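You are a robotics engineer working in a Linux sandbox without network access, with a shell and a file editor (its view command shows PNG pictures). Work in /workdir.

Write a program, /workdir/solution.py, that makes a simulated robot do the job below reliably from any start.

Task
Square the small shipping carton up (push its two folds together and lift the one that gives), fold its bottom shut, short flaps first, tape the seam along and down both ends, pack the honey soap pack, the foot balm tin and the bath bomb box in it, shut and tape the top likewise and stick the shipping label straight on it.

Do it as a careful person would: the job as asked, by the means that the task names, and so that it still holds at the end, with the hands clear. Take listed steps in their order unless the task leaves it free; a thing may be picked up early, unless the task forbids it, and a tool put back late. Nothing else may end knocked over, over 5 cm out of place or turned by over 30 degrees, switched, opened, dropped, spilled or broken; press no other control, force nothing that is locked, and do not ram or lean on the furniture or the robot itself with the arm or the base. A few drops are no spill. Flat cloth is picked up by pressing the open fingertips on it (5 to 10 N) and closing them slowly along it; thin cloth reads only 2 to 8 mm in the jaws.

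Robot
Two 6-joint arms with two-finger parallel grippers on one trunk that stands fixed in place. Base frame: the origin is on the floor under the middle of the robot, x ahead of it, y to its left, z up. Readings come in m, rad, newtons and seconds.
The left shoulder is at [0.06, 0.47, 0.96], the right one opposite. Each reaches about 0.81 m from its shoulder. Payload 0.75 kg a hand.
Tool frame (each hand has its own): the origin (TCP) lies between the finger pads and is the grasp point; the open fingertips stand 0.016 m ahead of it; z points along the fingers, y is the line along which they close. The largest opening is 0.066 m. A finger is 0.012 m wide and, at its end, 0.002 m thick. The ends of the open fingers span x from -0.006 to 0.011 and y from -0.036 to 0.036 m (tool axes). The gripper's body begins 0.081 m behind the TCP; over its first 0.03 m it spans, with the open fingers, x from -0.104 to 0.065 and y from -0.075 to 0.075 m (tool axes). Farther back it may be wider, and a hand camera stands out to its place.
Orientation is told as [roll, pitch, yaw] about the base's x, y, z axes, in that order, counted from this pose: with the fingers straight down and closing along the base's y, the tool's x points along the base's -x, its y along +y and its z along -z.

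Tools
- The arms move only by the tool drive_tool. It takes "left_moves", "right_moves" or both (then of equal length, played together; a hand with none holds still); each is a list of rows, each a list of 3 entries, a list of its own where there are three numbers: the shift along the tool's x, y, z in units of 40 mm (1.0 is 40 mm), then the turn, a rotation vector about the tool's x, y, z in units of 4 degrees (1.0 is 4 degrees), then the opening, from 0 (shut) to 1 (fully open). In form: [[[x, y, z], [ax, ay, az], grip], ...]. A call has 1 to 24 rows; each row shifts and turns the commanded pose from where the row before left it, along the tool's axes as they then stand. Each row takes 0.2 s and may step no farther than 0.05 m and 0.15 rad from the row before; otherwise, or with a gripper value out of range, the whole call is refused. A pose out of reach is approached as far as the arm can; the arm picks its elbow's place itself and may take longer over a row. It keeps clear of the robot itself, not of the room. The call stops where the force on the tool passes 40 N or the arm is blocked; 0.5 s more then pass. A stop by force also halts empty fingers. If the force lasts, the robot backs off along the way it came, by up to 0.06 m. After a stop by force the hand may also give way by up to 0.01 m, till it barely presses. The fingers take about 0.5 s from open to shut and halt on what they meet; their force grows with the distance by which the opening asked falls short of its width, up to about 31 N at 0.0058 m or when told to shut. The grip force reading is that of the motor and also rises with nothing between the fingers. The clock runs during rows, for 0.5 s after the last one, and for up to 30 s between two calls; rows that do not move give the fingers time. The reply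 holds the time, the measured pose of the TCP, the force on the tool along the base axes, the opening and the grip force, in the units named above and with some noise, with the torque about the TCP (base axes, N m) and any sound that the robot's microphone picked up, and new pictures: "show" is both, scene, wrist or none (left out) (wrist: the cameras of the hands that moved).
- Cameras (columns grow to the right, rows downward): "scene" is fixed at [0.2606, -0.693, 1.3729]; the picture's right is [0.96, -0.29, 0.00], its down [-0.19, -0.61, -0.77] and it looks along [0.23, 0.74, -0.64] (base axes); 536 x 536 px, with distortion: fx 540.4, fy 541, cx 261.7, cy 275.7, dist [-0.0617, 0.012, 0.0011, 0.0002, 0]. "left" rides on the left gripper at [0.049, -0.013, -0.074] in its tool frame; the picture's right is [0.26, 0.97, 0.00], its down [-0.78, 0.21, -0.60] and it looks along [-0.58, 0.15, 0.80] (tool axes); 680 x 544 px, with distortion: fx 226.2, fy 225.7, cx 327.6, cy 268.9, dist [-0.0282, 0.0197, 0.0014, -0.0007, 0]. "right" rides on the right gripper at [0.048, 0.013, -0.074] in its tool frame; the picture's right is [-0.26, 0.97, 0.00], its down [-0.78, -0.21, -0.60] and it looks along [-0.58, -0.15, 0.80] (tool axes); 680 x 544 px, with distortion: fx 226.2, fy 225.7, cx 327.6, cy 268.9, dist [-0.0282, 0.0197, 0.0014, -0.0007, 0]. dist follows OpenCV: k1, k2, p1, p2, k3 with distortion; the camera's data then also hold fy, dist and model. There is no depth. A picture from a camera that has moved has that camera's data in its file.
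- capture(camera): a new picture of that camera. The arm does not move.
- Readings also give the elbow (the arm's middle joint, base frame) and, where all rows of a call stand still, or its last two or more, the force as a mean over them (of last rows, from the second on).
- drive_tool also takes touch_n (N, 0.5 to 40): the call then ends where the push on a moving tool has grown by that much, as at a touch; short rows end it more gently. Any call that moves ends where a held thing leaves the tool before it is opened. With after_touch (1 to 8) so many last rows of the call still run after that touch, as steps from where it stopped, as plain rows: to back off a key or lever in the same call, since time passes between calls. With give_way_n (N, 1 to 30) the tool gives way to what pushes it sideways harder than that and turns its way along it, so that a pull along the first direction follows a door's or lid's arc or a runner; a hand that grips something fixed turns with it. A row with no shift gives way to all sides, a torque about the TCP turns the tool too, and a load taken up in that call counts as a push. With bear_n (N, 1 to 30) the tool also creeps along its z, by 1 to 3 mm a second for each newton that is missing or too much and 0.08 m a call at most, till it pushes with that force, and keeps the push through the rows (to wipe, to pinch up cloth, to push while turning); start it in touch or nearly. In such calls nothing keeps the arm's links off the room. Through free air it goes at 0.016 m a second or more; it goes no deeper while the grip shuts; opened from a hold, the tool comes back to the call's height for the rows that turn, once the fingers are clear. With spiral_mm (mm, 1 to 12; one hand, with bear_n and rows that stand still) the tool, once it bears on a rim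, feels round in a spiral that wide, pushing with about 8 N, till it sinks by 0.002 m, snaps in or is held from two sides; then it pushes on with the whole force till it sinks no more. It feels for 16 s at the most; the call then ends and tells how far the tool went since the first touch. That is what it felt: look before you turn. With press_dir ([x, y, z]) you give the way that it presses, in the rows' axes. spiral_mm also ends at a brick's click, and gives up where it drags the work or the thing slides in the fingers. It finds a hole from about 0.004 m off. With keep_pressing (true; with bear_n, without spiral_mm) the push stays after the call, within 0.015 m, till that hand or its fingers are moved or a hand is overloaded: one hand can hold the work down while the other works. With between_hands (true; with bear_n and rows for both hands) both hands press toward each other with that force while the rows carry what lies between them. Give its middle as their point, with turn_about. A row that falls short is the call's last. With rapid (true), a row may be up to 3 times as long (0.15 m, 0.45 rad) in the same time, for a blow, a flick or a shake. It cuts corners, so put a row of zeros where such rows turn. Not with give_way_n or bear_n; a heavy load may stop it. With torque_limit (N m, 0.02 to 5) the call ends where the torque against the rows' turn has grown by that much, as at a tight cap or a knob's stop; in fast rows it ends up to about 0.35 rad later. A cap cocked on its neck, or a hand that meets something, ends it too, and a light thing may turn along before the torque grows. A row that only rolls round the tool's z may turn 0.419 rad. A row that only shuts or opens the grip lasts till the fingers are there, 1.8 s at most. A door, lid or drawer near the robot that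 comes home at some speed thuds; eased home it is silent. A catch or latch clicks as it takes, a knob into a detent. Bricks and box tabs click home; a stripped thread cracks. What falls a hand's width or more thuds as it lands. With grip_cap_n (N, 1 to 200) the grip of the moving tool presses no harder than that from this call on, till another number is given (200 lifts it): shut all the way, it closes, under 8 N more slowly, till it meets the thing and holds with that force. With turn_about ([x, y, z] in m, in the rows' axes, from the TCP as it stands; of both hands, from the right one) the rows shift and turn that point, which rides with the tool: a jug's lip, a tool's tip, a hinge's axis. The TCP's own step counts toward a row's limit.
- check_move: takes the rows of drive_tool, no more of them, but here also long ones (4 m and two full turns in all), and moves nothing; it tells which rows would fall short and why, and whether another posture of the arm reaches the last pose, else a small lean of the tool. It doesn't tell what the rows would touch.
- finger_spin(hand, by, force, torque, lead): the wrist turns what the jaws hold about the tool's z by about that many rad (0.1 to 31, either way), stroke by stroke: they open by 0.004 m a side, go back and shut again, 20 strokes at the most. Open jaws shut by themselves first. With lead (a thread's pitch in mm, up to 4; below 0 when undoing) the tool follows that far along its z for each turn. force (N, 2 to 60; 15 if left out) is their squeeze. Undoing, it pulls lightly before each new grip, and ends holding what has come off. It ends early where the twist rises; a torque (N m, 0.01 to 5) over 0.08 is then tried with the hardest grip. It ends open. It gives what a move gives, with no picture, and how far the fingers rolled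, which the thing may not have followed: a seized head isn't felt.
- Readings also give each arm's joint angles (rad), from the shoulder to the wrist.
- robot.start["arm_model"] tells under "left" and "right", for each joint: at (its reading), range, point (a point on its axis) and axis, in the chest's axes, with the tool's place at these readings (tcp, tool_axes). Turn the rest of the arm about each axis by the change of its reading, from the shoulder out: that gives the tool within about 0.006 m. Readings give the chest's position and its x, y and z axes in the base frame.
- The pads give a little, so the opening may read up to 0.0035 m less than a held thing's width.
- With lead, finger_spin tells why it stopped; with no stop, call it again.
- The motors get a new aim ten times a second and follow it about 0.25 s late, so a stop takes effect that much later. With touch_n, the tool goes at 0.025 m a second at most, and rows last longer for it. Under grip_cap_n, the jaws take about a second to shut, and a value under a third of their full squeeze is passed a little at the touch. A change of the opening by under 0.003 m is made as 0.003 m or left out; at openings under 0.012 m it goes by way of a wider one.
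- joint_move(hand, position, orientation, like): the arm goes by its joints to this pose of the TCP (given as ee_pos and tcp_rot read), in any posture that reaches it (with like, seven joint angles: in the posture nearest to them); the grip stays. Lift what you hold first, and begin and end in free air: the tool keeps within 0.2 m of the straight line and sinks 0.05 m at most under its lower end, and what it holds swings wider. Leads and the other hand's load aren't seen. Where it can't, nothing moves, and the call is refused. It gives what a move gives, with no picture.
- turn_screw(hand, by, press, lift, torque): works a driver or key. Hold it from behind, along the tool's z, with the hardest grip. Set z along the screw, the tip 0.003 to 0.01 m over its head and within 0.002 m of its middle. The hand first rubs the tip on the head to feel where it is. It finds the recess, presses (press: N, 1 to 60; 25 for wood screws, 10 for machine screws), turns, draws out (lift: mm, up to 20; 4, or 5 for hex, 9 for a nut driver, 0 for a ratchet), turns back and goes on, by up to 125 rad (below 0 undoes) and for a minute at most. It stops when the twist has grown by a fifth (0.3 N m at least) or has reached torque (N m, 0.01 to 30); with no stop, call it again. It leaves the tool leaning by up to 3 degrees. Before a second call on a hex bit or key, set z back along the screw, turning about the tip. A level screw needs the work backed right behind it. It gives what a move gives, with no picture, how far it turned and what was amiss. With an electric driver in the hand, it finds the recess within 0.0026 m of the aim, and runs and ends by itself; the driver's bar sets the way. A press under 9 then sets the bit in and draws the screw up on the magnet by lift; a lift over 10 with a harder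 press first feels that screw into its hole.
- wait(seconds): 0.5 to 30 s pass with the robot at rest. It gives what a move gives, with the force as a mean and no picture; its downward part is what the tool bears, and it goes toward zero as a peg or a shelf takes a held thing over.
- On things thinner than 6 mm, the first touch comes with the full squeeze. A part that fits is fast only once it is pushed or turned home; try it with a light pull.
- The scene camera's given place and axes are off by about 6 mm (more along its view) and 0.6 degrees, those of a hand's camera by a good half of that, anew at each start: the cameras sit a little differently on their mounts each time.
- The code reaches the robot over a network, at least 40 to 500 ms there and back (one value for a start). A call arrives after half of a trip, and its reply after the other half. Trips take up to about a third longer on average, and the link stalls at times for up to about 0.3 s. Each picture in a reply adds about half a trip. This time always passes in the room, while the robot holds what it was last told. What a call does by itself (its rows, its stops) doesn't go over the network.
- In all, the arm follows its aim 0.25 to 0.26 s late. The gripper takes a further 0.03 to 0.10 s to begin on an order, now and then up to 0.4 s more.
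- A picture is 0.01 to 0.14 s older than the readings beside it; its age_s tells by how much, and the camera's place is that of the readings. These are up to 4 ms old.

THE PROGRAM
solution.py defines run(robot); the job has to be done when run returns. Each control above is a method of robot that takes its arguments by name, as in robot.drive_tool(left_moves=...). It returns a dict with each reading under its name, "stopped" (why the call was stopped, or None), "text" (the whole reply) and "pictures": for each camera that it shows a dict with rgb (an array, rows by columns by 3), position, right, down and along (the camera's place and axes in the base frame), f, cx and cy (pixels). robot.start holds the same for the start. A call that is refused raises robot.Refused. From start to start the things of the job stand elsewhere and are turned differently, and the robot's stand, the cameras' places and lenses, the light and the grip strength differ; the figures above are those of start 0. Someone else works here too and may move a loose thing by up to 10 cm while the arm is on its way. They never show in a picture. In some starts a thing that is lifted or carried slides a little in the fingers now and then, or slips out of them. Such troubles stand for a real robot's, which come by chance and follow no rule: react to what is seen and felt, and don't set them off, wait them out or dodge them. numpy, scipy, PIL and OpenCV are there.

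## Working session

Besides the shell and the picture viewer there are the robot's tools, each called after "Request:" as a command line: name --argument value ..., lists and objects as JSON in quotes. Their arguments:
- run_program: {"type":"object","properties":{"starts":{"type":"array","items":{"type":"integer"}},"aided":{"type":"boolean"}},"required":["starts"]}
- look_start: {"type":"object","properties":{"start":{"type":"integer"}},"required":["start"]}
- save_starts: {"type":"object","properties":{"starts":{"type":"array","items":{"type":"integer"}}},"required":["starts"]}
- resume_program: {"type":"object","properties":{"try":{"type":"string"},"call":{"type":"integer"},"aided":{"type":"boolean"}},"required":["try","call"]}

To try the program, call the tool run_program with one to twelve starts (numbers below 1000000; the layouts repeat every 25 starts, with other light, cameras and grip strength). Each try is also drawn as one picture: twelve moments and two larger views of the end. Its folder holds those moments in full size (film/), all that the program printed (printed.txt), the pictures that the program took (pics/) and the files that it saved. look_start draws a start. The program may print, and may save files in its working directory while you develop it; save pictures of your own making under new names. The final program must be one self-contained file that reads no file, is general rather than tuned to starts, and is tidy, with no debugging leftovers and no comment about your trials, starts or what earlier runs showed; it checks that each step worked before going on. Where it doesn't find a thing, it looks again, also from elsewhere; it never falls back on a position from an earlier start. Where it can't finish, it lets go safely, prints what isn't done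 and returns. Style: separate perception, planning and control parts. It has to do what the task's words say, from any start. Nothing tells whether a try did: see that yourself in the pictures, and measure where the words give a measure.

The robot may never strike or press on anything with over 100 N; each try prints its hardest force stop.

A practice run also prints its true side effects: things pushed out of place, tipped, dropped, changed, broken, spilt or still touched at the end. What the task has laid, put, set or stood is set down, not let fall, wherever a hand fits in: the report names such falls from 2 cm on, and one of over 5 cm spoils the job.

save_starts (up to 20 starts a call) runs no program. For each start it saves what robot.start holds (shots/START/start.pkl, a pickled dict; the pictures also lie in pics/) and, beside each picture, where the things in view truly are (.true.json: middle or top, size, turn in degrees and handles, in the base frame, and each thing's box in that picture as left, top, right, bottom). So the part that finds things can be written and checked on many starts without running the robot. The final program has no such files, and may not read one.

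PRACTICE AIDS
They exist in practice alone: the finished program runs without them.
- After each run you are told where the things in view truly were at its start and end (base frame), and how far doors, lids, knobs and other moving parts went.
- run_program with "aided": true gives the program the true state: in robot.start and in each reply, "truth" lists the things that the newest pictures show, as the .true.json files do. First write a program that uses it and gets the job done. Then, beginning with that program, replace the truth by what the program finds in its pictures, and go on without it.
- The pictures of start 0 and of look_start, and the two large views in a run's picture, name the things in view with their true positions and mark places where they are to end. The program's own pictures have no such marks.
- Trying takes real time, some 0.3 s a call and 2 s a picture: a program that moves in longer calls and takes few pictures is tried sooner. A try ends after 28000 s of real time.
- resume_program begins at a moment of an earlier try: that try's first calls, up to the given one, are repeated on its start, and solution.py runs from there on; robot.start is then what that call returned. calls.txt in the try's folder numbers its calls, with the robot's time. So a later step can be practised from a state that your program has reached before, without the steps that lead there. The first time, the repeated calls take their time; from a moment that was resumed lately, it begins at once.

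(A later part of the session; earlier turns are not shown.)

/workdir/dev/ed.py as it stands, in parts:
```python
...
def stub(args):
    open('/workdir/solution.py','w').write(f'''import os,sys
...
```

```bash
cd /workdir && cat solution.py && cat dev/devjob.py && cat dev/ed.py && cat src/head.txt && ls runs | tail -30 | tr '\n' ' '
```

```text
import os,sys
os.environ['OMP_NUM_THREADS']=os.environ['OPENBLAS_NUM_THREADS']='1'
sys.path.insert(0,'/workdir/dev')
import devjob
def run(robot): devjob.go(robot,tries=3,stop=8)
"""the real Job with logging against the truth, checkpoints and a stop"""
import sys,os,glob,pickle,time,traceback,warnings; warnings.filterwarnings('ignore')
sys.path.insert(0,'/workdir/dev')
from tr import truth
import f_work,g_job,c_see,e_ctl
from g_job import *
_log=open('log.txt','a',buffering=1)
def log(*a): print(*a,file=_log)
def mm(v): return '['+' '.join('%.0f'%x for x in np.atleast_1d(v)*1e3)+']'
def ints(v): return '['+' '.join('%.0f'%x for x in np.atleast_1d(v))+']'
LIMIT=2400
TRACE=set()
class Limit(BaseException): pass
class Spy:
    where=None
    def __init__(s,robot): s.robot=robot; s.start=robot.start; s.Refused=robot.Refused; s.n=0; s.time=robot.start['time']; s.truth={}; s.last=robot.start
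    def __getattr__(s,name):
        def call(**k):
            try: r=getattr(s.robot,name)(**k); s.n+=1
            except s.Refused as e: log('      REFUSED',name,str(e)[:200]); raise
            if 'time' in r: s.time=r['time']; s.last=r
            if s.time-s.start['time']>LIMIT: raise Limit('dev time limit')
            if name=='capture': s.truth.update(truth(r.get('truth')))
            else: s.truth={}
            if r.get('heard'): log('      heard',r['heard'],'#%d'%s.n,s.where(r) if s.where else '')
            if 'out of reach' in r.get('text',''): log('      SHORT',re.findall('.*out of reach.*',r['text']))
            if r.get('stopped'): log('      STOP',r['stopped'][:90],'#%d'%s.n,*(f"{h}{mm(r[h+'_ee_pos'])} F{ints(r[h+'_ft_force'])}" for h in HANDS))
            return r
        return call
NAMES={'tape gun':'blue tape gun','label':'shipping label'}
def against(thing,T):
    if thing is None: return 'None'
    if thing.name!='carton':
        t=T.get(NAMES.get(thing.name,thing.name)); p=thing.p+(thing.R@[-.1415,.0505,0] if thing.name==GUN.name else 0)
        o=f'{thing.name[:9]} {mm(p)} {azimuth_of(thing.R[:,0]):.0f}'
        return o+(f" err{mm(p-t['centre'])} yaw {t['yaw']} tilt {t['tilt']}" if t else '')
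    o=f'carton {mm(thing.middle)} az{thing.azimuth:.1f} {ints(thing.angles[:5])}'
    C=thing.blocks().mean(1); W=[np.array(t['centre']) for k,t in T.items() if k=='C' or k.endswith(' wall')]
    if W:
        E=np.array([C[np.linalg.norm(C[:4]-w,axis=1).argmin()]-w for w in W]); o+=f' err{mm(E.mean(0))}~{np.linalg.norm(E-E.mean(0),axis=1).max()*1e3:.0f}'
        A={}
        for k,t in T.items():
            if k.endswith(' flap'):
                H=[thing.wall(i)[0]+s*HINGE_HEIGHT[i]*thing.R[:,2] for s in (1,-1) for i in range(4)]
                A[int(np.linalg.norm(np.array(H)-t['pivot'],axis=1).argmin())]=t['now']
        g=lambda r:' '.join('%.0f'%A[i] if i in A else '?' for i in r)
        o+=f" true fold {T.get('C left wall',{}).get('now','?')} [{g(range(4))}] [{g(range(4,8))}] yaw {T.get('C',{}).get('yaw','?')} tilt {T.get('C',{}).get('tilt','?')}"
    return o
class DevControl(Control):
    verbose=False
    def tell(s,tag,hands):
        o=f'    {tag} #{s.robot.n}'
        for h in hands:
            a=s.arm[h]; o+=f' {h[0].upper()}{mm(a.now.p)} lag{mm(a.lag)} a{np.linalg.norm(turn_vector(a.now.R.T@a.pose.R))/DEG:.1f} w{a.width*1e3:.1f} F{ints(a.force)}'
        log(o)
    def follow(s,step=0.02,angle=0.1,hold=0,**ways):
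        f=sys._getframe(1)
        while f.f_code.co_name in ('follow','grip','pinch') : f=f.f_back
        name=f.f_code.co_name; e_ctl.ROWS_PER_CALL=2 if name+'/2' in TRACE else 24
        if name in TRACE and all(isinstance(w,list) for w in ways.values()):
            for k,poses in enumerate(zip(*ways.values())):
                super().follow(step,angle,0,**dict(zip(ways,poses))); s.tell(f'  {name}.{k}',ways); s.job.peek()
            return
        super().follow(step,angle,hold,**ways)
        if name=='steer':
            if name in TRACE: s.tell('  steer '+' '.join(ints(s.arm[h].pose.push) for h in ways),ways); s.job.peek()
        elif name not in ('begin','settle','press'): s.tell(f'{name}:{f.f_lineno}',ways)
    def press(s,*a,**k):
        r=super().press(*a,**k); s.tell('press '+' '.join(mm(v) for v in r.values()),k); return r
class DevJob(Job):
    def __init__(s,robot):
        f_work.Control=DevControl; super().__init__(Spy(robot)); s.spy=s.control.robot
        s.control.job=s
        def where(r):
            if 'right' not in s.held: return ''
            g=s.held['right'].carried(ORIGIN,s.arm['right'].linkage.forward(np.delete(r['right_joint angles'],2)))
            return 'roller'+mm((g.p-seam_point(s.carton))@s.carton.R)
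        s.spy.where=where
        def wrap_(mod,name):
            real=getattr(c_see,name)
            def call(*a):
                t0=time.process_time(); r=real(*a); views=a[-1]
                shown=r.carried(ORIGIN,a[1]) if name=='gun_in_view' else r
                log(f'  {name} #{s.spy.n} t{s.spy.time:.0f}',against(shown,s.spy.truth),'' if r is None else f'agree {agreement(shown,views):.2f}',f'{time.process_time()-t0:.0f}s')
                if r is None: log('     expected',against(a[0][0] if name=='locate' else a[0],s.spy.truth))
                with open('looks.pkl','ab') as f: pickle.dump((name,s.spy.n,a[:-1],[(v.camera,v.q,v.call,v.table_hue,v.known) for v in views],s.world.rig.errors,dict(s.spy.truth),r),f)
                return r
            setattr(mod,name,call)
        wrap_(f_work,'locate'); wrap_(f_work,'confirm'); wrap_(g_job,'confirm'); wrap_(g_job,'gun_in_view')
        def tell(name):
            real=getattr(c_see,name)
            def call(*a): r=real(*a); log(f'  {name} {r:.2f}'); return r
            setattr(g_job,name,call)
        tell('short_flap_angle'); tell('untaped'); tell('shows_inside')
    def learn(s,words,e):
        super().learn(words,e)
        log('!! FAILED' if isinstance(e,Failed) else '!! FAILED '+type(e).__name__,str(e).split('; the comm')[0],' < '.join(f'{x.name}:{x.lineno}' for x in traceback.extract_tb(e.__traceback__)[:0:-1]),f'#{s.spy.n}')
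    def peek(s,camera='scene'):
        s.spy.capture(camera=camera); log('        ',against(s.carton,s.spy.truth).split(' err')[-1],*[against(t.carried(ORIGIN,s.arm[h].now),s.spy.truth) for h,t in s.held.items()])
    def set_roller(s,leg):
        r=super().set_roller(leg); log('    roller in hand',mm(s.held['right'].p)); s.peek(); return r
    def look(s,*cameras):
        views=super().look(*cameras)
        for k,v in enumerate(views): v.call=s.spy.n-len(views)+1+k
        return views
    def survey(s):
        super().survey(); T=truth(s.spy.start.get('truth'))
        for t in s.world.things.values(): log('  ',against(t,T))
        log('   edge %.2f leaflet'%-s.world.margin(np.array([0.0,-0.1,0])),mm(s.world.leaflet.p),'offsets',(s.world.rig.errors[[*range(6),*range(18,24)]]/DEG).round(1),'seal',mm(s.folding_station.middle[:2]),round(s.folding_station.azimuth),'pack',mm(s.packing_station.middle[:2]),round(s.packing_station.azimuth))
    def ready(s,name,planning):
        k=super().ready(name,planning); log(f'  ready for {sys._getframe(1).f_code.co_name} #{s.spy.n} {k.hand} room {k.room*1e3:.0f}',(f'to {mm(k.places[-1].middle)} {azimuth_of(k.places[-1].R[:,0]):.0f}' if k.places else '')); s.save(s.k); return k
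    def find(s,*g):
        r=super().find(*g); s.save(s.k); return r
    def save(s,k):
        state={n:v for n,v in vars(s).items() if n not in ('control','spy','views')}
        with open('state.pkl','ab') as f: pickle.dump((s.spy.n,s.spy.time,s.spy.last['right_ee_pos'],s.spy.last['left_ee_pos'],k,state),f)
    def restore(s):
        st=s.spy.start
        for name in sorted(glob.glob('/workdir/runs/*/state.pkl'),reverse=True):
            hit=None
            with open(name,'rb') as f:
                while True:
                    try: n,t,r,l,k,state=pickle.load(f)
                    except Exception: break
                    if -0.06<st['time']-t<8 and np.allclose(r,st['right_ee_pos'],atol=1e-3) and np.allclose(l,st['left_ee_pos'],atol=1e-3): hit=n,k,state
            if hit:
                n,k,state=hit; vars(s).update(state); s.control.arm=s.arm; s.spy.n=n; gun=getattr(s.plan,'gun',None); s.plan=Planner(s.world); s.plan.gun=gun or s.plan.gun
                if 'gun_stroke' in state: s.world.things['feeder']=s.world.feeder; k+=(k>6)+(k>11)+(k>12); s.gun_home=s.world.things[GUN.name] if s.held else None; s.way_back['right']=s.gun_stroke and s.plan.fetching(s.world.things[GUN.name])
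                log('restored',name,n,k); return k
        raise RuntimeError('no checkpoint')
def go(robot,stop=None,tries=2,job=DevJob,limit=2400,trace=()):
    global LIMIT; LIMIT=limit; g_job.ATTEMPTS=tries; TRACE.update(trace)
    j=job(robot); first=j.restore() if robot.start['time']>0 else 0; words=''
    try:
        for k,(words,step) in list(enumerate(j.steps()))[first:]:
            j.k=k
            if k: j.save(k)
            if k==stop: break
            log(f'== {k} {words} #{j.spy.n} t{j.spy.time:.0f} cpu{time.process_time():.0f}')
            if not j.attempt(words,step): print('gave up at',words); break
        log(f'== end #{j.spy.n} t{j.spy.time:.0f} cpu{time.process_time():.0f}')
    except (Exception,Limit): log(traceback.format_exc()); print('crash at',words)
def sub(p,a,b):
    p='/workdir/'+p; s=open(p).read(); assert s.count(a)==1,(p,a,s.count(a)); open(p,'w').write(s.replace(a,b))
def cut(p,first,upto,new):
    p='/workdir/'+p; s=open(p).read(); assert s.count(first)==1,(first,s.count(first)); a=s.index(first); b=s.index(upto,a) if upto else len(s); open(p,'w').write(s[:a]+new+s[b:])
def stub(args):
    open('/workdir/solution.py','w').write(f'''import os,sys
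os.environ['OMP_NUM_THREADS']=os.environ['OPENBLAS_NUM_THREADS']='1'
sys.path.insert(0,'/workdir/dev')
import devjob
def run(robot): devjob.go(robot,{args})
''')
"""Square up a shipping carton, tape its bottom, pack it, tape its top and label it, with two soft arms.

The file runs from the general to the particular: geometry, models of the things, perception,
planning, control, and last the steps of the job.
"""
084_start13 084_start14 084_start17 084_start21 084_start22 084_start23 084_start3 084_start4 084_start5 084_start6 085_start12 085_start21 085_start5 086_start12 086_start21 086_start5 087_start10 087_start11 087_start15 087_start16 087_start17 087_start19 087_start21 087_start22 087_start23 087_start24 087_start3 087_start6 088_start24 089_start15 
```

```bash
cd /workdir/runs && for d in 087_* 084_*; do echo $d $(stat -c '%w' $d/log.txt | cut -c12-19) $(stat -c '%y' $d/log.txt | cut -c12-19) $(grep '^== ' $d/log.txt | tail -1); done; ls -d 08[0-3]* | tr '\n' ' '; ls 087_start3
```

```text
087_start10 22:04:53 22:23:43 == end #389 t583 cpu98
087_start11 22:05:30 22:56:08 == end #1254 t1817 cpu129
087_start15 22:06:09 23:07:39 == end #1164 t2211 cpu661
087_start16 22:06:16 22:57:45 == end #1390 t1861 cpu118
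087_start17 22:04:53 23:46:26 == 13 put the gun back and check the seam of the top #1272 t2061 cpu128
087_start19 22:06:13 22:52:53 == end #1231 t1632 cpu117
087_start21 22:04:53 22:36:17 == end #671 t1027 cpu98
087_start22 22:06:05 22:44:14 == end #628 t1003 cpu634
087_start23 22:04:53 22:18:25 == 3 stand it up #250 t393 cpu57
087_start24 22:05:29 22:46:52 == end #702 t1432 cpu504
087_start3 22:05:28 22:58:45 == end #1297 t1984 cpu126
087_start6 22:05:27 22:58:28 == end #1452 t1898 cpu130
084_start10 19:37:29 20:16:25 == end #693 t1433 cpu442
084_start12 19:39:18 20:15:55 == end #876 t1428 cpu169
084_start13 19:38:20 20:32:07 == end #1375 t2028 cpu110
084_start14 19:38:17 20:33:00 == end #1478 t1918 cpu117
084_start17 19:39:20 20:16:09 == end #800 t1437 cpu166
084_start21 19:38:22 20:03:09 == end #614 t944 cpu82
084_start22 19:37:29 20:09:26 == end #846 t1202 cpu137
084_start23 19:38:27 19:46:15 == end #190 t285 cpu38
084_start3 19:37:29 21:06:32 == 13 put the gun back and check the seam of the top #1201 t1825 cpu111
084_start4 19:39:22 19:49:26 == end #291 t358 cpu43
084_start5 19:37:29 20:47:38 == end #1576 t2535 cpu136
084_start6 19:39:20 19:54:28 == end #417 t547 cpu64
080_start5 081_start5 082_start5 083_start5 calls.txt
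film
film.png
log.txt
looks.pkl
pics
printed.txt
solution.py
state.pkl
```

```bash
cd /workdir/runs && tail -12 087_start17/log.txt | cut -c1-220; cat 087_start17/printed.txt | tail; tail -3 087_start17/calls.txt | cut -c1-200; ls -l --time-style=full-iso 087_start17/pics | tail -4; echo; tail -8 084_start3/log.txt | cut -c1-220; tail 084_start3/printed.txt; ls -l --time-style=full-iso 084_start3/pics | tail -4; ls -l --time-style=full-iso 084_start3 087_start17
```

```text
  File "/workdir/src/f_work.py", line 48, in travel
    self.control.swing(hand, posture)
    ~~~~~~~~~~~~~~~~~~^^^^^^^^^^^^^^^
  File "/workdir/src/e_ctl.py", line 206, in swing
    reading = self.robot.joint_move(
        hand=hand, position=arm.sent.p.tolist(), like=np.insert(command, 2, 0.0).tolist(),
        orientation=Rotation.from_matrix(arm.sent.R @ FINGERS_DOWN).as_euler("xyz").tolist())
  File "/workdir/dev/devjob.py", line 21, in call
    if s.time-s.start['time']>LIMIT: raise RuntimeError('dev time limit')
                                     ^^^^^^^^^^^^^^^^^^^^^^^^^^^^^^^^^^^^
RuntimeError: dev time limit

crash at put the gun back and check the seam of the top
2117 3600.9 s capture
2118 3601.5 s capture
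2119 3604.3 s joint_move
-rw-r--r-- 1 agent agent    275 1970-01-01 00:00:00.000000000 +0000 977_left.json
-rw-r--r-- 1 agent agent 533515 1970-01-01 00:00:00.000000000 +0000 977_left.png
-rw-r--r-- 1 agent agent    278 1970-01-01 00:00:00.000000000 +0000 978_right.json
-rw-r--r-- 1 agent agent 452687 1970-01-01 00:00:00.000000000 +0000 978_right.png

    ~~~~~~~~~~^^^^^^^^^^^^^^^^^^^^^^^^^^^^^^^^^^^^^^^^^^^^^^^^^^^^^^^^^^^^^^^^^^^^^
  File "/workdir/src/e_ctl.py", line 146, in drive
    reading = self.robot.drive_tool(**{hand + "_moves": moves[first:first + ROWS_PER_CALL] for hand, moves in rows.items()})
  File "/workdir/dev/devjob.py", line 21, in call
    if s.time-s.start['time']>LIMIT: raise RuntimeError('dev time limit')
                                     ^^^^^^^^^^^^^^^^^^^^^^^^^^^^^^^^^^^^
RuntimeError: dev time limit

crash at put the gun back and check the seam of the top
-rw-r--r-- 1 agent agent    277 1970-01-01 00:00:00.000000000 +0000 982_left.json
-rw-r--r-- 1 agent agent 431710 1970-01-01 00:00:00.000000000 +0000 982_left.png
-rw-r--r-- 1 agent agent    277 1970-01-01 00:00:00.000000000 +0000 983_right.json
-rw-r--r-- 1 agent agent 540584 1970-01-01 00:00:00.000000000 +0000 983_right.png
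084_start3:
total 11384
-rw-r--r-- 1 agent agent   49017 1970-01-01 00:00:00.000000000 +0000 calls.txt
drwxr-xr-x 2 agent agent    4096 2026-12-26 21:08:34.048796713 +0000 film
-rw-r--r-- 1 agent agent 1001369 1970-01-01 00:00:00.000000000 +0000 film.png
-rw-r--r-- 1 agent agent   65828 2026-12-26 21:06:32.984802150 +0000 log.txt
-rw-r--r-- 1 agent agent 3537337 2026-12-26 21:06:26.476802443 +0000 looks.pkl
drwxr-xr-x 2 agent agent   36864 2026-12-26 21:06:24.515120802 +0000 pics
-rw-r--r-- 1 agent agent      56 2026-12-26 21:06:32.984802150 +0000 printed.txt
-rw-r--r-- 1 agent agent     183 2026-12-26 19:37:28.120491179 +0000 solution.py
-rw-r--r-- 1 agent agent 6928215 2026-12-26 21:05:50.643759583 +0000 state.pkl

087_start17:
total 12248
-rw-r--r-- 1 agent agent   48780 1970-01-01 00:00:00.000000000 +0000 calls.txt
drwxr-xr-x 2 agent agent    4096 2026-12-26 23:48:41.688365245 +0000 film
-rw-r--r-- 1 agent agent  998311 1970-01-01 00:00:00.000000000 +0000 film.png
-rw-r--r-- 1 agent agent   64546 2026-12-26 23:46:26.160371331 +0000 log.txt
-rw-r--r-- 1 agent agent 3885275 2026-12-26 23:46:22.952371476 +0000 looks.pkl
drwxr-xr-x 2 agent agent   36864 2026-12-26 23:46:22.743349629 +0000 pics
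-rw-r--r-- 1 agent agent      56 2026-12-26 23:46:26.164371331 +0000 printed.txt
-rw-r--r-- 1 agent agent     183 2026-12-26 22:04:51.484672489 +0000 solution.py
-rw-r--r-- 1 agent agent 7472309 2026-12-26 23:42:47.684381143 +0000 state.pkl
```

```bash
cd /workdir && rm -rf /tmp/src_090 && cp -r src /tmp/src_090 && PYTHONPATH=dev:$PYTHONPATH python3 -c "
from ed import *
stub('tries=4,limit=2600')" && cat solution.py; df -h /workdir | tail -1
```

```text
import os,sys
os.environ['OMP_NUM_THREADS']=os.environ['OPENBLAS_NUM_THREADS']='1'
sys.path.insert(0,'/workdir/dev')
import devjob
def run(robot): devjob.go(robot,tries=4,limit=2600)
/dev/vda        252G  7.2G   75G   9% /
```

Request:
run_program --starts '[25,26,27,32,33,34,37,43,45,46,29,48]' --aided true

```text
start 25: the program ran to its end; ended at 1844 s after 1247 calls; force stops 0; side effects: none; picture: runs/090_start25/film.png
truly, at the start (base frame, m): small shipping carton middle [0.489, -0.067, 0.742], turned -96.0 degrees; honey soap pack middle [0.422, 0.128, 0.754], turned -180.0 degrees; small shipping carton inside top [0.445, -0.063, 0.818], turned -96.0 degrees; foot balm tin middle [0.593, 0.111, 0.756], turned -70.0 degrees; bath bomb box middle [0.514, 0.259, 0.761], turned 99.0 degrees; shipping label middle [0.625, 0.243, 0.815], turned -98.0 degrees; small shipping carton front bottom flap middle [0.401, -0.058, 0.742], turned to 0.0 degrees (shut 90.0, open 0.0); small shipping carton back bottom flap middle [0.385, -0.207, 0.751], turned to 0.0 degrees (shut 90.0, open 0.0); small shipping carton left bottom flap middle [0.409, -0.024, 0.748], turned to 0.0 degrees (shut 90.0, open 0.0); small shipping carton back wall middle [0.474, -0.217, 0.751], turned to 178.0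 degrees (shut 90.0, open 0.0); small shipping carton left wall middle [0.493, -0.033, 0.748], turned to 2.0 degrees (shut 90.0, open 0.0); small shipping carton front top flap middle [0.578, -0.077, 0.742], turned to 0.0 degrees (shut 90.0, open 0.0); small shipping carton left top flap middle [0.578, -0.042, 0.748], turned to 0.0 degrees (shut 90.0, open 0.0); small shipping carton back top flap middle [0.562, -0.226, 0.751], turned to 0.0 degrees (shut 90.0, open 0.0); label feeder middle [0.651, 0.24, 0.777], turned -98.0 degrees
truly, at the end (base frame, m): small shipping carton middle [0.483, 0.074, 0.792], turned -33.0 degrees; shipping label middle [0.466, 0.04, 0.845], turned -122.0 degrees; blue tape gun middle [0.603, -0.485, 0.769], turned -17.0 degrees
truly, parts that move: small shipping carton front bottom flap turns from 90 (shut) to 0 (open) degrees: 0 at the start, -1.7 to 90.6 on the way, 90 at the end; small shipping carton back bottom flap turns from 90 (shut) to 0 (open) degrees: 0 at the start, -0.8 to 90.5 on the way, 90 at the end; small shipping carton left bottom flap turns from 90 (shut) to 0 (open) degrees: 0 at the start, -0.9 to 158.2 on the way, 89.7 at the end; small shipping carton back wall turns from 90 (shut) to 0 (open) degrees: 178 at the start, 45 to 178 on the way, 89 at the end; small shipping carton left wall turns from 90 (shut) to 0 (open) degrees: 2 at the start, 2 to 135 on the way, 91 at the end; small shipping carton front top flap turns from 90 (shut) to 0 (open) degrees: 0 at the start, -72.4 to 90.6 on the way, 90.6 at the end; small shipping carton left top flap turns from 90 (shut) to 0 (open) degrees: 0 at the start, 0 to 158.1 on the way, 95 at the end; small shipping carton back top flap turns from 90 (shut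) to 0 (open) degrees: 0 at the start, -73.5 to 90.6 on the way, 90.2 at the end

start 26: the program ran to its end; ended at 2601 s after 1666 calls; force stops 0; side effects: gift gun is still touched; picture: runs/090_start26/film.png
truly, at the start (base frame, m): honey soap pack middle [0.479, 0.144, 0.754], turned -164.0 degrees; small shipping carton inside top [0.433, -0.214, 0.818], turned -107.0 degrees; foot balm tin middle [0.449, 0.007, 0.756], turned 46.0 degrees; bath bomb box middle [0.363, 0.075, 0.761], turned 100.0 degrees; shipping label middle [0.585, 0.075, 0.815], turned -90.0 degrees; small shipping carton front bottom flap middle [0.391, -0.202, 0.742], turned to 0.0 degrees (shut 90.0, open 0.0); small shipping carton left bottom flap middle [0.405, -0.169, 0.748], turned to 0.0 degrees (shut 90.0, open 0.0); small shipping carton left wall middle [0.486, -0.194, 0.748], turned to 2.0 degrees (shut 90.0, open 0.0); small shipping carton back bottom flap middle [0.347, -0.345, 0.751], turned to 0.0 degrees (shut 90.0, open 0.0); small shipping carton back wall middle [0.432, -0.371, 0.751], turned to 178.0 degrees (shut 90.0, open 0.0); small shipping carton left top flap middle [0.568, -0.219, 0.748], turned to 0.0 degrees (shut 90.0, open 0.0); small shipping carton front top flap middle [0.561, -0.253, 0.742], turned to 0.0 degrees (shut 90.0, open 0.0); small shipping carton back top flap middle [0.517, -0.397, 0.751], turned to 0.0 degrees (shut 90.0, open 0.0); label feeder middle [0.611, 0.075, 0.777], turned -90.0 degrees; blue tape gun middle [0.478, -0.603, 0.769], turned 5.0 degrees; leaflet middle [0.824, -0.27, 0.873], turned -90.0 degrees
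truly, at the end (base frame, m): small shipping carton middle [0.472, 0.056, 0.792], turned -36.0 degrees; shipping label middle [0.585, 0.075, 0.815], turned -90.0 degrees; small shipping carton front top flap middle [0.449, 0.025, 0.843], turned to 90.6 degrees (shut 90.0, open 0.0); blue tape gun middle [0.293, 0.09, 1.036], turned -47.0 degrees; small shipping carton right top flap middle [0.486, -0.05, 0.837], turned to 93.9 degrees (shut 90.0, open 0.0); small shipping carton left top flap middle [0.368, 0.037, 0.836], turned to 95.3 degrees (shut 90.0, open 0.0); small shipping carton back top flap middle [0.405, -0.038, 0.843], turned to 90.3 degrees (shut 90.0, open 0.0); label feeder middle [0.611, 0.075, 0.777], turned -90.0 degrees; small shipping carton right wall middle [0.517, -0.072, 0.792], turned to 89.3 degrees (shut 90.0, open 0.0); small shipping carton left wall middle [0.337, 0.059, 0.792], turned to 89.3 degrees (shut 90.0, open 0.0); small shipping carton back wall middle [0.382, -0.069, 0.792], turned to 90.7 degrees (shut 90.0, open 0.0)
truly, parts that move: small shipping carton front bottom flap turns from 90 (shut) to 0 (open) degrees: 0 at the start, 0 to 90.6 on the way, 90 at the end; small shipping carton left bottom flap turns from 90 (shut) to 0 (open) degrees: 0 at the start, -0.1 to 158.3 on the way, 89.7 at the end; small shipping carton left wall turns from 90 (shut) to 0 (open) degrees: 2 at the start, 2 to 135 on the way, 89.3 at the end; small shipping carton back bottom flap turns from 90 (shut) to 0 (open) degrees: 0 at the start, 0 to 90.7 on the way, 90 at the end; small shipping carton back wall turns from 90 (shut) to 0 (open) degrees: 178 at the start, 45 to 178 on the way, 90.7 at the end; small shipping carton left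 top flap turns from 90 (shut) to 0 (open) degrees: 0 at the start, 0 to 159.7 on the way, 95.3 at the end; small shipping carton front top flap turns from 90 (shut) to 0 (open) degrees: 0 at the start, -72.4 to 90.6 on the way, 90.6 at the end; small shipping carton back top flap turns from 90 (shut) to 0 (open) degrees: 0 at the start, -73.3 to 90.6 on the way, 90.3 at the end
Trouble in the step 'tape the seam of the top': the seam is out of reach as the tape gun hangs
Trouble in the step 'put the gun back and check the seam of the top': the tape does not lie on the seam
crash at put the gun back and check the seam of the top

start 27: the program ran to its end; ended at 1700 s after 1250 calls; force stops 0; side effects: none; picture: runs/090_start27/film.png
truly, at the start (base frame, m): small shipping carton middle [0.445, -0.145, 0.742], turned -90.0 degrees; honey soap pack middle [0.461, 0.181, 0.754], turned 15.0 degrees; small shipping carton inside top [0.4, -0.145, 0.818], turned -90.0 degrees; foot balm tin middle [0.426, 0.086, 0.756], turned -16.0 degrees; bath bomb box middle [0.329, 0.103, 0.761], turned 121.0 degrees; shipping label middle [0.585, 0.125, 0.815], turned -90.0 degrees; small shipping carton front bottom flap middle [0.356, -0.145, 0.742], turned to 0.0 degrees (shut 90.0, open 0.0); small shipping carton left bottom flap middle [0.36, -0.11, 0.748], turned to 0.0 degrees (shut 90.0, open 0.0); small shipping carton left wall middle [0.445, -0.11, 0.748], turned to 2.0 degrees (shut 90.0, open 0.0); small shipping carton back bottom flap middle [0.356, -0.295, 0.751], turned to 0.0 degrees (shut 90.0, open 0.0); small shipping carton back wall middle [0.445, -0.295, 0.751], turned to 178.0 degrees (shut 90.0, open 0.0); label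 feeder middle [0.611, 0.125, 0.777], turned -90.0 degrees; small shipping carton left top flap middle [0.53, -0.11, 0.748], turned to 0.0 degrees (shut 90.0, open 0.0); small shipping carton front top flap middle [0.534, -0.145, 0.742], turned to 0.0 degrees (shut 90.0, open 0.0); small shipping carton back top flap middle [0.534, -0.295, 0.751], turned to 0.0 degrees (shut 90.0, open 0.0)
truly, at the end (base frame, m): small shipping carton middle [0.438, 0.072, 0.792], turned -31.0 degrees; shipping label middle [0.422, 0.035, 0.845], turned -117.0 degrees; blue tape gun middle [0.49, -0.562, 0.769], turned 3.0 degrees
truly, parts that move: small shipping carton front bottom flap turns from 90 (shut) to 0 (open) degrees: 0 at the start, 0 to 90.7 on the way, 90 at the end; small shipping carton left bottom flap turns from 90 (shut) to 0 (open) degrees: 0 at the start, -0.5 to 160.4 on the way, 89.7 at the end; small shipping carton left wall turns from 90 (shut) to 0 (open) degrees: 2 at the start, 2 to 135 on the way, 89.8 at the end; small shipping carton back bottom flap turns from 90 (shut) to 0 (open) degrees: 0 at the start, 0 to 90.7 on the way, 90 at the end; small shipping carton back wall turns from 90 (shut) to 0 (open) degrees: 178 at the start, 45 to 178 on the way, 90.2 at the end; small shipping carton left top flap turns from 90 (shut) to 0 (open) degrees: 0 at the start, 0 to 158.4 on the way, 95.5 at the end; small shipping carton front top flap turns from 90 (shut) to 0 (open) degrees: 0 at the start, -72 to 90.7 on the way, 90.7 at the end; small shipping carton back top flap turns from 90 (shut) to 0 (open) degrees: 0 at the start, -73.3 to 90.7 on the way, 90.3 at the end

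start 32: the program ran to its end; ended at 1826 s after 1270 calls; force stops 0; side effects: none; picture: runs/090_start32/film.png
truly, at the start (base frame, m): small shipping carton middle [0.392, -0.236, 0.742], turned -84.0 degrees; honey soap pack middle [0.35, -0.011, 0.754], turned -73.0 degrees; small shipping carton inside top [0.348, -0.241, 0.818], turned -84.0 degrees; foot balm tin middle [0.442, 0.138, 0.756], turned -98.0 degrees; bath bomb box middle [0.453, 0.04, 0.761], turned 22.0 degrees; shipping label middle [0.568, 0.092, 0.815], turned -87.0 degrees; small shipping carton back wall middle [0.407, -0.385, 0.751], turned to 178.0 degrees (shut 90.0, open 0.0); small shipping carton left wall middle [0.389, -0.201, 0.748], turned to 2.0 degrees (shut 90.0, open 0.0); small shipping carton back top flap middle [0.496, -0.377, 0.751], turned to 0.0 degrees (shut 90.0, open 0.0); small shipping carton back bottom flap middle [0.319, -0.394, 0.751], turned to 0.0 degrees (shut 90.0, open 0.0); small shipping carton front top flap middle [0.481, -0.227, 0.742], turned to 0.0 degrees (shut 90.0, open 0.0); small shipping carton left top flap middle [0.473, -0.193, 0.748], turned to 0.0 degrees (shut 90.0, open 0.0); small shipping carton front bottom flap middle [0.304, -0.245, 0.742], turned to 0.0 degrees (shut 90.0, open 0.0); small shipping carton left bottom flap middle [0.304, -0.21, 0.748], turned to 0.0 degrees (shut 90.0, open 0.0); blue tape gun middle [0.501, -0.56, 0.769], turned -12.0 degrees; label feeder middle [0.594, 0.093, 0.777], turned -87.0 degrees
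truly, at the end (base frame, m): small shipping carton middle [0.446, 0.046, 0.792], turned -32.0 degrees; shipping label middle [0.43, 0.009, 0.845], turned -119.0 degrees; blue tape gun middle [0.511, -0.55, 0.769], turned -2.0 degrees
truly, parts that move: small shipping carton back wall turns from 90 (shut) to 0 (open) degrees: 178 at the start, 45 to 178 on the way, 91.4 at the end; small shipping carton left wall turns from 90 (shut) to 0 (open) degrees: 2 at the start, 2 to 135 on the way, 88.6 at the end; small shipping carton back top flap turns from 90 (shut) to 0 (open) degrees: 0 at the start, -73.5 to 90.5 on the way, 90 at the end; small shipping carton back bottom flap turns from 90 (shut) to 0 (open) degrees: 0 at the start, 0 to 90.6 on the way, 90 at the end; small shipping carton front top flap turns from 90 (shut) to 0 (open) degrees: 0 at the start, -71.8 to 90.6 on the way, 90.5 at the end; small shipping carton left top flap turns from 90 (shut) to 0 (open) degrees: 0 at the start, 0 to 158.4 on the way, 94.7 at the end; small shipping carton front bottom flap turns from 90 (shut) to 0 (open) degrees: 0 at the start, 0 to 90.5 on the way, 90 at the end; small shipping carton left bottom flap turns from 90 (shut) to 0 (open) degrees: 0 at the start, 0 to 159.1 on the way, 89.7 at the end

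start 33: the program ran to its end; ended at 1283 s after 724 calls; force stops 0; side effects: gift gun is still touched; picture: runs/090_start33/film.png
truly, at the start (base frame, m): small shipping carton middle [0.437, -0.221, 0.742], turned -99.0 degrees; honey soap pack middle [0.46, 0.146, 0.754], turned 117.0 degrees; small shipping carton inside top [0.393, -0.214, 0.818], turned -99.0 degrees; foot balm tin middle [0.528, -0.024, 0.756], turned -78.0 degrees; bath bomb box middle [0.337, 0.0, 0.761], turned -60.0 degrees; shipping label middle [0.58, 0.114, 0.815], turned -87.0 degrees; small shipping carton left bottom flap middle [0.358, -0.174, 0.748], turned to 0.0 degrees (shut 90.0, open 0.0); small shipping carton front bottom flap middle [0.349, -0.208, 0.742], turned to 0.0 degrees (shut 90.0, open 0.0); label feeder middle [0.606, 0.116, 0.777], turned -87.0 degrees; small shipping carton back bottom flap middle [0.327, -0.356, 0.751], turned to 0.0 degrees (shut 90.0, open 0.0); small shipping carton left wall middle [0.442, -0.186, 0.748], turned to 2.0 degrees (shut 90.0, open 0.0); small shipping carton back wall middle [0.414, -0.369, 0.751], turned to 178.0 degrees (shut 90.0, open 0.0); small shipping carton left top flap middle [0.526, -0.199, 0.748], turned to 0.0 degrees (shut 90.0, open 0.0); small shipping carton front top flap middle [0.525, -0.234, 0.742], turned to 0.0 degrees (shut 90.0, open 0.0); small shipping carton back top flap middle [0.502, -0.383, 0.751], turned to 0.0 degrees (shut 90.0, open 0.0)
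truly, at the end (base frame, m): small shipping carton middle [0.212, 0.161, 0.859], turned -74.0 degrees; honey soap pack middle [0.492, 0.375, 0.754], turned 169.0 degrees; small shipping carton inside top [0.282, 0.183, 0.908], turned -74.0 degrees; foot balm tin middle [0.391, 0.375, 0.756], turned -33.0 degrees; bath bomb box middle [0.593, 0.375, 0.761], turned -100.0 degrees; shipping label middle [0.58, 0.114, 0.815], turned -87.0 degrees; blue tape gun middle [0.244, -0.016, 1.197], turned -33.0 degrees; small shipping carton right wall middle [0.317, 0.075, 0.866], turned to 89.1 degrees (shut 90.0, open 0.0); small shipping carton right bottom flap middle [0.304, 0.111, 0.907], turned to 97.2 degrees (shut 90.0, open 0.0); small shipping carton back bottom flap middle [0.32, 0.192, 0.916], turned to 90.4 degrees (shut 90.0, open 0.0); label feeder middle [0.606, 0.116, 0.777], turned -87.0 degrees; small shipping carton back wall middle [0.36, 0.203, 0.868], turned to 90.9 degrees (shut 90.0, open 0.0); small shipping carton right top flap middle [0.323, 0.074, 0.781], turned to -1.5 degrees (shut 90.0, open 0.0); small shipping carton front bottom flap middle [0.245, 0.172, 0.911], turned to 90.3 degrees (shut 90.0, open 0.0); small shipping carton back top flap middle [0.364, 0.203, 0.78], turned to 1.3 degrees (shut 90.0, open 0.0); small shipping carton left bottom flap middle [0.262, 0.253, 0.906], turned to 94.9 degrees (shut 90.0, open 0.0)
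truly, parts that move: small shipping carton left bottom flap turns from 90 (shut) to 0 (open) degrees: 0 at the start, 0 to 159.1 on the way, 94.9 at the end; small shipping carton front bottom flap turns from 90 (shut) to 0 (open) degrees: 0 at the start, 0 to 90.8 on the way, 90.3 at the end; small shipping carton back bottom flap turns from 90 (shut) to 0 (open) degrees: 0 at the start, 0 to 90.8 on the way, 90.4 at the end; small shipping carton left wall turns from 90 (shut) to 0 (open) degrees: 2 at the start, 2 to 135 on the way, 89.1 at the end; small shipping carton back wall turns from 90 (shut) to 0 (open) degrees: 178 at the start, 45 to 178 on the way, 90.9 at the end; small shipping carton left top flap turns from 90 (shut) to 0 (open) degrees: 0 at the start, 0 to 0.4 on the way, 0.2 at the end; small shipping carton front top flap turns from 90 (shut) to 0 (open) degrees: 0 at the start, -3 to 3.2 on the way, 0 at the end; small shipping carton back top flap turns from 90 (shut) to 0 (open) degrees: 0 at the start, -1 to 5 on the way, 1.3 at the end
Trouble in the step 'make room': a move was stopped: stopped in row 11 (left hand): the held thing left the tool; the commanded pose is now the measured one
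Trouble in the step 'tape the seam of the bottom': a move was stopped: stopped in row 16 (right hand): the held thing left the tool; the commanded pose is now the measured one
Trouble in the step 'put the gun back and check the seam of the bottom': 'NoneType' object is not subscriptable
Trouble in the step 'put the gun back and check the seam of the bottom': 'NoneType' object is not subscriptable
Trouble in the step 'put the gun back and check the seam of the bottom': 'NoneType' object is not subscriptable
Trouble in the step 'put the gun back and check the seam of the bottom': 'NoneType' object is not subscriptable
gave up at put the gun back and check the seam of the bottom

start 34: the program ran to its end; ended at 1907 s after 1405 calls; force stops 0; side effects: none; picture: runs/090_start34/film.png
truly, at the start (base frame, m): honey soap pack middle [0.459, 0.25, 0.754], turned 117.0 degrees; small shipping carton inside top [0.47, -0.147, 0.818], turned -112.0 degrees; foot balm tin middle [0.479, 0.039, 0.756], turned -75.0 degrees; bath bomb box middle [0.565, 0.243, 0.761], turned 146.0 degrees; shipping label middle [0.596, 0.081, 0.815], turned -68.0 degrees; small shipping carton back bottom flap middle [0.373, -0.27, 0.751], turned to 0.0 degrees (shut 90.0, open 0.0); small shipping carton front bottom flap middle [0.428, -0.13, 0.742], turned to 0.0 degrees (shut 90.0, open 0.0); small shipping carton left bottom flap middle [0.445, -0.099, 0.748], turned to 0.0 degrees (shut 90.0, open 0.0); small shipping carton back wall middle [0.456, -0.302, 0.751], turned to 178.0 degrees (shut 90.0, open 0.0); small shipping carton left wall middle [0.524, -0.131, 0.748], turned to 2.0 degrees (shut 90.0, open 0.0); small shipping carton back top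 flap middle [0.538, -0.335, 0.751], turned to 0.0 degrees (shut 90.0, open 0.0); small shipping carton front top flap middle [0.594, -0.196, 0.742], turned to 0.0 degrees (shut 90.0, open 0.0); small shipping carton left top flap middle [0.603, -0.162, 0.748], turned to 0.0 degrees (shut 90.0, open 0.0); short divider middle [0.525, 0.92, 0.762], turned -90.0 degrees; label feeder middle [0.62, 0.091, 0.777], turned -68.0 degrees
truly, at the end (base frame, m): small shipping carton middle [0.454, -0.009, 0.792], turned -14.0 degrees; shipping label middle [0.449, -0.048, 0.845], turned -101.0 degrees; blue tape gun middle [0.569, -0.51, 0.769], turned 7.0 degrees; small shipping carton back top flap middle [0.422, -0.12, 0.843], turned to 90.1 degrees (shut 90.0, open 0.0); small shipping carton back wall middle [0.413, -0.157, 0.792], turned to 88.8 degrees (shut 90.0, open 0.0)
truly, parts that move: small shipping carton back bottom flap turns from 90 (shut) to 0 (open) degrees: 0 at the start, 0 to 90.6 on the way, 90 at the end; small shipping carton front bottom flap turns from 90 (shut) to 0 (open) degrees: 0 at the start, 0 to 90.6 on the way, 90 at the end; small shipping carton left bottom flap turns from 90 (shut) to 0 (open) degrees: 0 at the start, -2.2 to 159.6 on the way, 89.7 at the end; small shipping carton back wall turns from 90 (shut) to 0 (open) degrees: 178 at the start, 45 to 178 on the way, 88.8 at the end; small shipping carton left wall turns from 90 (shut) to 0 (open) degrees: 2 at the start, 2 to 135 on the way, 91.2 at the end; small shipping carton back top flap turns from 90 (shut) to 0 (open) degrees: 0 at the start, -73.3 to 90.5 on the way, 90.1 at the end; small shipping carton front top flap turns from 90 (shut) to 0 (open) degrees: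 0 at the start, -72.5 to 90.6 on the way, 90.6 at the end; small shipping carton left top flap turns from 90 (shut) to 0 (open) degrees: 0 at the start, 0 to 157.5 on the way, 94.4 at the end
Trouble in the step 'stand it up': a move was stopped: left hand out of reach, approached as far as the arm can: row 1 (row 1: the arm would meet the robot's body; short by 0.003 m and 0.0 rad)

start 37: the program ran to its end; ended at 2240 s after 1252 calls; force stops 0; side effects: none; picture: runs/090_start37/film.png
truly, at the start (base frame, m): small shipping carton middle [0.445, -0.145, 0.742], turned -90.0 degrees; honey soap pack middle [0.385, 0.106, 0.754], turned 3.0 degrees; small shipping carton inside top [0.4, -0.145, 0.818], turned -90.0 degrees; foot balm tin middle [0.34, 0.031, 0.756], turned 69.0 degrees; bath bomb box middle [0.366, 0.178, 0.761], turned -86.0 degrees; shipping label middle [0.585, 0.125, 0.815], turned -90.0 degrees; small shipping carton left bottom flap middle [0.36, -0.11, 0.748], turned to 0.0 degrees (shut 90.0, open 0.0); small shipping carton front bottom flap middle [0.356, -0.145, 0.742], turned to 0.0 degrees (shut 90.0, open 0.0); label feeder middle [0.611, 0.125, 0.777], turned -90.0 degrees; small shipping carton left wall middle [0.445, -0.11, 0.748], turned to 2.0 degrees (shut 90.0, open 0.0); small shipping carton back bottom flap middle [0.356, -0.295, 0.751], turned to 0.0 degrees (shut 90.0, open 0.0); small shipping carton left top flap middle [0.53, -0.11, 0.748], turned to 0.0 degrees (shut 90.0, open 0.0); small shipping carton back wall middle [0.445, -0.295, 0.751], turned to 178.0 degrees (shut 90.0, open 0.0); small shipping carton front top flap middle [0.534, -0.145, 0.742], turned to 0.0 degrees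 (shut 90.0, open 0.0)
truly, at the end (base frame, m): small shipping carton middle [0.436, 0.07, 0.792], turned -29.0 degrees; shipping label middle [0.42, 0.032, 0.845], turned -115.0 degrees; blue tape gun middle [0.491, -0.555, 0.769], turned 2.0 degrees
truly, parts that move: small shipping carton left bottom flap turns from 90 (shut) to 0 (open) degrees: 0 at the start, 0 to 159.1 on the way, 89.7 at the end; small shipping carton front bottom flap turns from 90 (shut) to 0 (open) degrees: 0 at the start, 0 to 90.7 on the way, 90 at the end; small shipping carton left wall turns from 90 (shut) to 0 (open) degrees: 2 at the start, 2 to 135 on the way, 89.5 at the end; small shipping carton back bottom flap turns from 90 (shut) to 0 (open) degrees: 0 at the start, -0.4 to 90.7 on the way, 90 at the end; small shipping carton left top flap turns from 90 (shut) to 0 (open) degrees: 0 at the start, -0.1 to 158.6 on the way, 96.4 at the end; small shipping carton back wall turns from 90 (shut) to 0 (open) degrees: 178 at the start, 45 to 178 on the way, 90.5 at the end; small shipping carton front top flap turns from 90 (shut) to 0 (open) degrees: 0 at the start, -71.9 to 90.7 on the way, 90.7 at the end; small shipping carton back top flap turns from 90 (shut) to 0 (open) degrees: 0 at the start, -73.6 to 90.7 on the way, 90.1 at the end

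start 43: the program ran to its end; ended at 1960 s after 1430 calls; force stops 0; side effects: none; picture: runs/090_start43/film.png
truly, at the start (base frame, m): small shipping carton middle [0.453, -0.266, 0.742], turned -23.0 degrees; honey soap pack middle [0.423, 0.132, 0.754], turned 119.0 degrees; small shipping carton inside top [0.435, -0.307, 0.818], turned -23.0 degrees; foot balm tin middle [0.374, -0.065, 0.756], turned -134.0 degrees; bath bomb box middle [0.379, 0.036, 0.761], turned 95.0 degrees; shipping label middle [0.572, -0.024, 0.815], turned -101.0 degrees; small shipping carton left bottom flap middle [0.387, -0.331, 0.748], turned to 0.0 degrees (shut 90.0, open 0.0); small shipping carton front bottom flap middle [0.418, -0.348, 0.742], turned to 0.0 degrees (shut 90.0, open 0.0); small shipping carton back bottom flap middle [0.557, -0.406, 0.751], turned to 0.0 degrees (shut 90.0, open 0.0); small shipping carton left wall middle [0.42, -0.252, 0.748], turned to 2.0 degrees (shut 90.0, open 0.0); small shipping carton back wall middle [0.591, -0.324, 0.751], turned to 178.0 degrees (shut 90.0, open 0.0); small shipping carton left top flap middle [0.453, -0.174, 0.748], turned to 0.0 degrees (shut 90.0, open 0.0); blue tape gun middle [0.493, -0.626, 0.769], turned -2.0 degrees; small shipping carton front top flap middle [0.487, -0.184, 0.742], turned to 0.0 degrees (shut 90.0, open 0.0); small shipping carton back top flap middle [0.625, -0.242, 0.751], turned to 0.0 degrees (shut 90.0, open 0.0); label feeder middle [0.597, -0.029, 0.777], turned -101.0 degrees
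truly, at the end (base frame, m): small shipping carton middle [0.43, -0.069, 0.792], turned -45.0 degrees; shipping label middle [0.404, -0.099, 0.845], turned -131.0 degrees; small shipping carton back top flap middle [0.347, -0.149, 0.843], turned to 90.2 degrees (shut 90.0, open 0.0); small shipping carton right top flap middle [0.428, -0.174, 0.835], turned to 96.2 degrees (shut 90.0, open 0.0); small shipping carton back wall middle [0.32, -0.176, 0.792], turned to 89.4 degrees (shut 90.0, open 0.0); small shipping carton right wall middle [0.454, -0.202, 0.792], turned to 90.6 degrees (shut 90.0, open 0.0); blue tape gun middle [0.504, -0.64, 0.769], turned -4.0 degrees; small shipping carton front top flap middle [0.403, -0.096, 0.843], turned to 90.6 degrees (shut 90.0, open 0.0)
truly, parts that move: small shipping carton left bottom flap turns from 90 (shut) to 0 (open) degrees: 0 at the start, 0 to 158.9 on the way, 89.7 at the end; small shipping carton front bottom flap turns from 90 (shut) to 0 (open) degrees: 0 at the start, 0 to 90.6 on the way, 90 at the end; small shipping carton back bottom flap turns from 90 (shut) to 0 (open) degrees: 0 at the start, 0 to 90.6 on the way, 90 at the end; small shipping carton left wall turns from 90 (shut) to 0 (open) degrees: 2 at the start, 2 to 135 on the way, 90.6 at the end; small shipping carton back wall turns from 90 (shut) to 0 (open) degrees: 178 at the start, 45 to 178 on the way, 89.4 at the end; small shipping carton left top flap turns from 90 (shut) to 0 (open) degrees: 0 at the start, 0 to 158.6 on the way, 94.8 at the end; small shipping carton front top flap turns from 90 (shut) to 0 (open) degrees: 0 at the start, -71.6 to 90.7 on the way, 90.6 at the end; small shipping carton back top flap turns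 from 90 (shut) to 0 (open) degrees: 0 at the start, -73.8 to 90.7 on the way, 90.2 at the end

start 45: the program ran to its end; ended at 1637 s after 1202 calls; force stops 0; side effects: none; picture: runs/090_start45/film.png
truly, at the start (base frame, m): small shipping carton middle [0.484, -0.137, 0.742], turned -91.0 degrees; honey soap pack middle [0.511, 0.233, 0.754], turned -38.0 degrees; small shipping carton inside top [0.439, -0.136, 0.818], turned -91.0 degrees; foot balm tin middle [0.496, 0.086, 0.756], turned 97.0 degrees; bath bomb box middle [0.411, 0.114, 0.761], turned -94.0 degrees; shipping label middle [0.638, 0.168, 0.815], turned -94.0 degrees; small shipping carton front bottom flap middle [0.395, -0.136, 0.742], turned to 0.0 degrees (shut 90.0, open 0.0); small shipping carton left bottom flap middle [0.4, -0.101, 0.748], turned to 0.0 degrees (shut 90.0, open 0.0); small shipping carton back bottom flap middle [0.392, -0.285, 0.751], turned to 0.0 degrees (shut 90.0, open 0.0); small shipping carton left wall middle [0.485, -0.102, 0.748], turned to 2.0 degrees (shut 90.0, open 0.0); small shipping carton back wall middle [0.481, -0.287, 0.751], turned to 178.0 degrees (shut 90.0, open 0.0); small shipping carton left top flap middle [0.569, -0.104, 0.748], turned to 0.0 degrees (shut 90.0, open 0.0); small shipping carton front top flap middle [0.573, -0.139, 0.742], turned to 0.0 degrees (shut 90.0, open 0.0); small shipping carton back top flap middle [0.57, -0.289, 0.751], turned to 0.0 degrees (shut 90.0, open 0.0); label feeder middle [0.664, 0.166, 0.777], turned -94.0 degrees
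truly, at the end (base frame, m): small shipping carton middle [0.487, 0.015, 0.792], turned -38.0 degrees; shipping label middle [0.462, -0.021, 0.845], turned -127.0 degrees; blue tape gun middle [0.573, -0.467, 0.769], turned 11.0 degrees
truly, parts that move: small shipping carton front bottom flap turns from 90 (shut) to 0 (open) degrees: 0 at the start, 0 to 90.7 on the way, 90 at the end; small shipping carton left bottom flap turns from 90 (shut) to 0 (open) degrees: 0 at the start, 0 to 158.7 on the way, 89.7 at the end; small shipping carton back bottom flap turns from 90 (shut) to 0 (open) degrees: 0 at the start, -0.2 to 90.6 on the way, 90 at the end; small shipping carton left wall turns from 90 (shut) to 0 (open) degrees: 2 at the start, 2 to 135 on the way, 90.6 at the end; small shipping carton back wall turns from 90 (shut) to 0 (open) degrees: 178 at the start, 45 to 178 on the way, 89.4 at the end; small shipping carton left top flap turns from 90 (shut) to 0 (open) degrees: 0 at the start, 0 to 157.2 on the way, 94.3 at the end; small shipping carton front top flap turns from 90 (shut) to 0 (open) degrees: 0 at the start, -72.3 to 90.7 on the way, 90.6 at the end; small shipping carton back top flap turns from 90 (shut) to 0 (open) degrees: 0 at the start, -73.1 to 90.6 on the way, 90.2 at the end

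start 46: the program ran to its end; ended at 681 s after 504 calls; force stops 0; side effects: none; picture: runs/090_start46/film.png
truly, at the start (base frame, m): small shipping carton middle [0.483, -0.086, 0.742], turned -72.0 degrees; honey soap pack middle [0.494, 0.23, 0.754], turned 92.0 degrees; small shipping carton inside top [0.441, -0.1, 0.818], turned -72.0 degrees; foot balm tin middle [0.58, 0.115, 0.756], turned -29.0 degrees; bath bomb box middle [0.45, 0.117, 0.761], turned -85.0 degrees; shipping label middle [0.616, 0.242, 0.815], turned -80.0 degrees; small shipping carton left bottom flap middle [0.392, -0.079, 0.748], turned to 0.0 degrees (shut 90.0, open 0.0); small shipping carton front bottom flap middle [0.399, -0.113, 0.742], turned to 0.0 degrees (shut 90.0, open 0.0); small shipping carton left wall middle [0.473, -0.053, 0.748], turned to 2.0 degrees (shut 90.0, open 0.0); small shipping carton back bottom flap middle [0.445, -0.256, 0.751], turned to 0.0 degrees (shut 90.0, open 0.0); small shipping carton back wall middle [0.529, -0.229, 0.751], turned to 178.0 degrees (shut 90.0, open 0.0); small shipping carton left top flap middle [0.553, -0.027, 0.748], turned to 0.0 degrees (shut 90.0, open 0.0); small shipping carton front top flap middle [0.568, -0.059, 0.742], turned to 0.0 degrees (shut 90.0, open 0.0); small shipping carton back top flap middle [0.614, -0.202, 0.751], turned to 0.0 degrees (shut 90.0, open 0.0); label feeder middle [0.641, 0.246, 0.777], turned -80.0 degrees
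truly, at the end (base frame, m): small shipping carton middle [0.396, -0.04, 0.866], turned -82.0 degrees; honey soap pack middle [0.496, 0.424, 0.754], turned 174.0 degrees; small shipping carton inside top [0.472, -0.029, 0.911], turned -82.0 degrees; foot balm tin middle [0.596, 0.424, 0.756], turned -42.0 degrees; bath bomb box middle [0.443, 0.351, 0.761], turned -107.0 degrees; shipping label middle [0.616, 0.242, 0.815], turned -80.0 degrees; small shipping carton front bottom flap middle [0.395, -0.04, 0.955], turned to -1.2 degrees (shut 90.0, open 0.0); small shipping carton left bottom flap middle [0.462, 0.047, 0.91], turned to 94.7 degrees (shut 90.0, open 0.0); small shipping carton right bottom flap middle [0.481, -0.1, 0.908], turned to 97.2 degrees (shut 90.0, open 0.0); small shipping carton back bottom flap middle [0.546, -0.012, 0.955], turned to 1.2 degrees (shut 90.0, open 0.0); small shipping carton left wall middle [0.455, 0.085, 0.866], turned to 92.1 degrees (shut 90.0, open 0.0); small shipping carton right wall middle [0.488, -0.137, 0.866], turned to 92.1 degrees (shut 90.0, open 0.0); small shipping carton back wall middle [0.547, -0.012, 0.866], turned to 87.9 degrees (shut 90.0, open 0.0); small shipping carton left top flap middle [0.455, 0.085, 0.782], turned to 0.0 degrees (shut 90.0, open 0.0); small shipping carton front top flap middle [0.396, -0.04, 0.778], turned to 0.9 degrees (shut 90.0, open 0.0); small shipping carton right top flap middle [0.487, -0.137, 0.782], turned to 0.0 degrees (shut 90.0, open 0.0)
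truly, parts that move: small shipping carton left bottom flap turns from 90 (shut) to 0 (open) degrees: 0 at the start, 0 to 158.8 on the way, 94.7 at the end; small shipping carton front bottom flap turns from 90 (shut) to 0 (open) degrees: 0 at the start, -1.3 to 1 on the way, -1.2 at the end; small shipping carton left wall turns from 90 (shut) to 0 (open) degrees: 2 at the start, 2 to 135 on the way, 92.1 at the end; small shipping carton back bottom flap turns from 90 (shut) to 0 (open) degrees: 0 at the start, 0 to 2.8 on the way, 1.2 at the end; small shipping carton back wall turns from 90 (shut) to 0 (open) degrees: 178 at the start, 45 to 178 on the way, 87.9 at the end; small shipping carton left top flap turns from 90 (shut) to 0 (open) degrees: 0 at the start, 0 to 0 on the way, 0 at the end; small shipping carton front top flap turns from 90 (shut) to 0 (open) degrees: 0 at the start, 0 to 1.6 on the way, 0.9 at the end; small shipping carton back top flap turns from 90 (shut) to 0 (open) degrees: 0 at the start, -0.7 to 0.6 on the way, 0.4 at the end
Trouble in the step 'make room': the left hand does not hold what it should
Trouble in the step 'fold the long flaps of the bottom': the carton cannot be brought into reach
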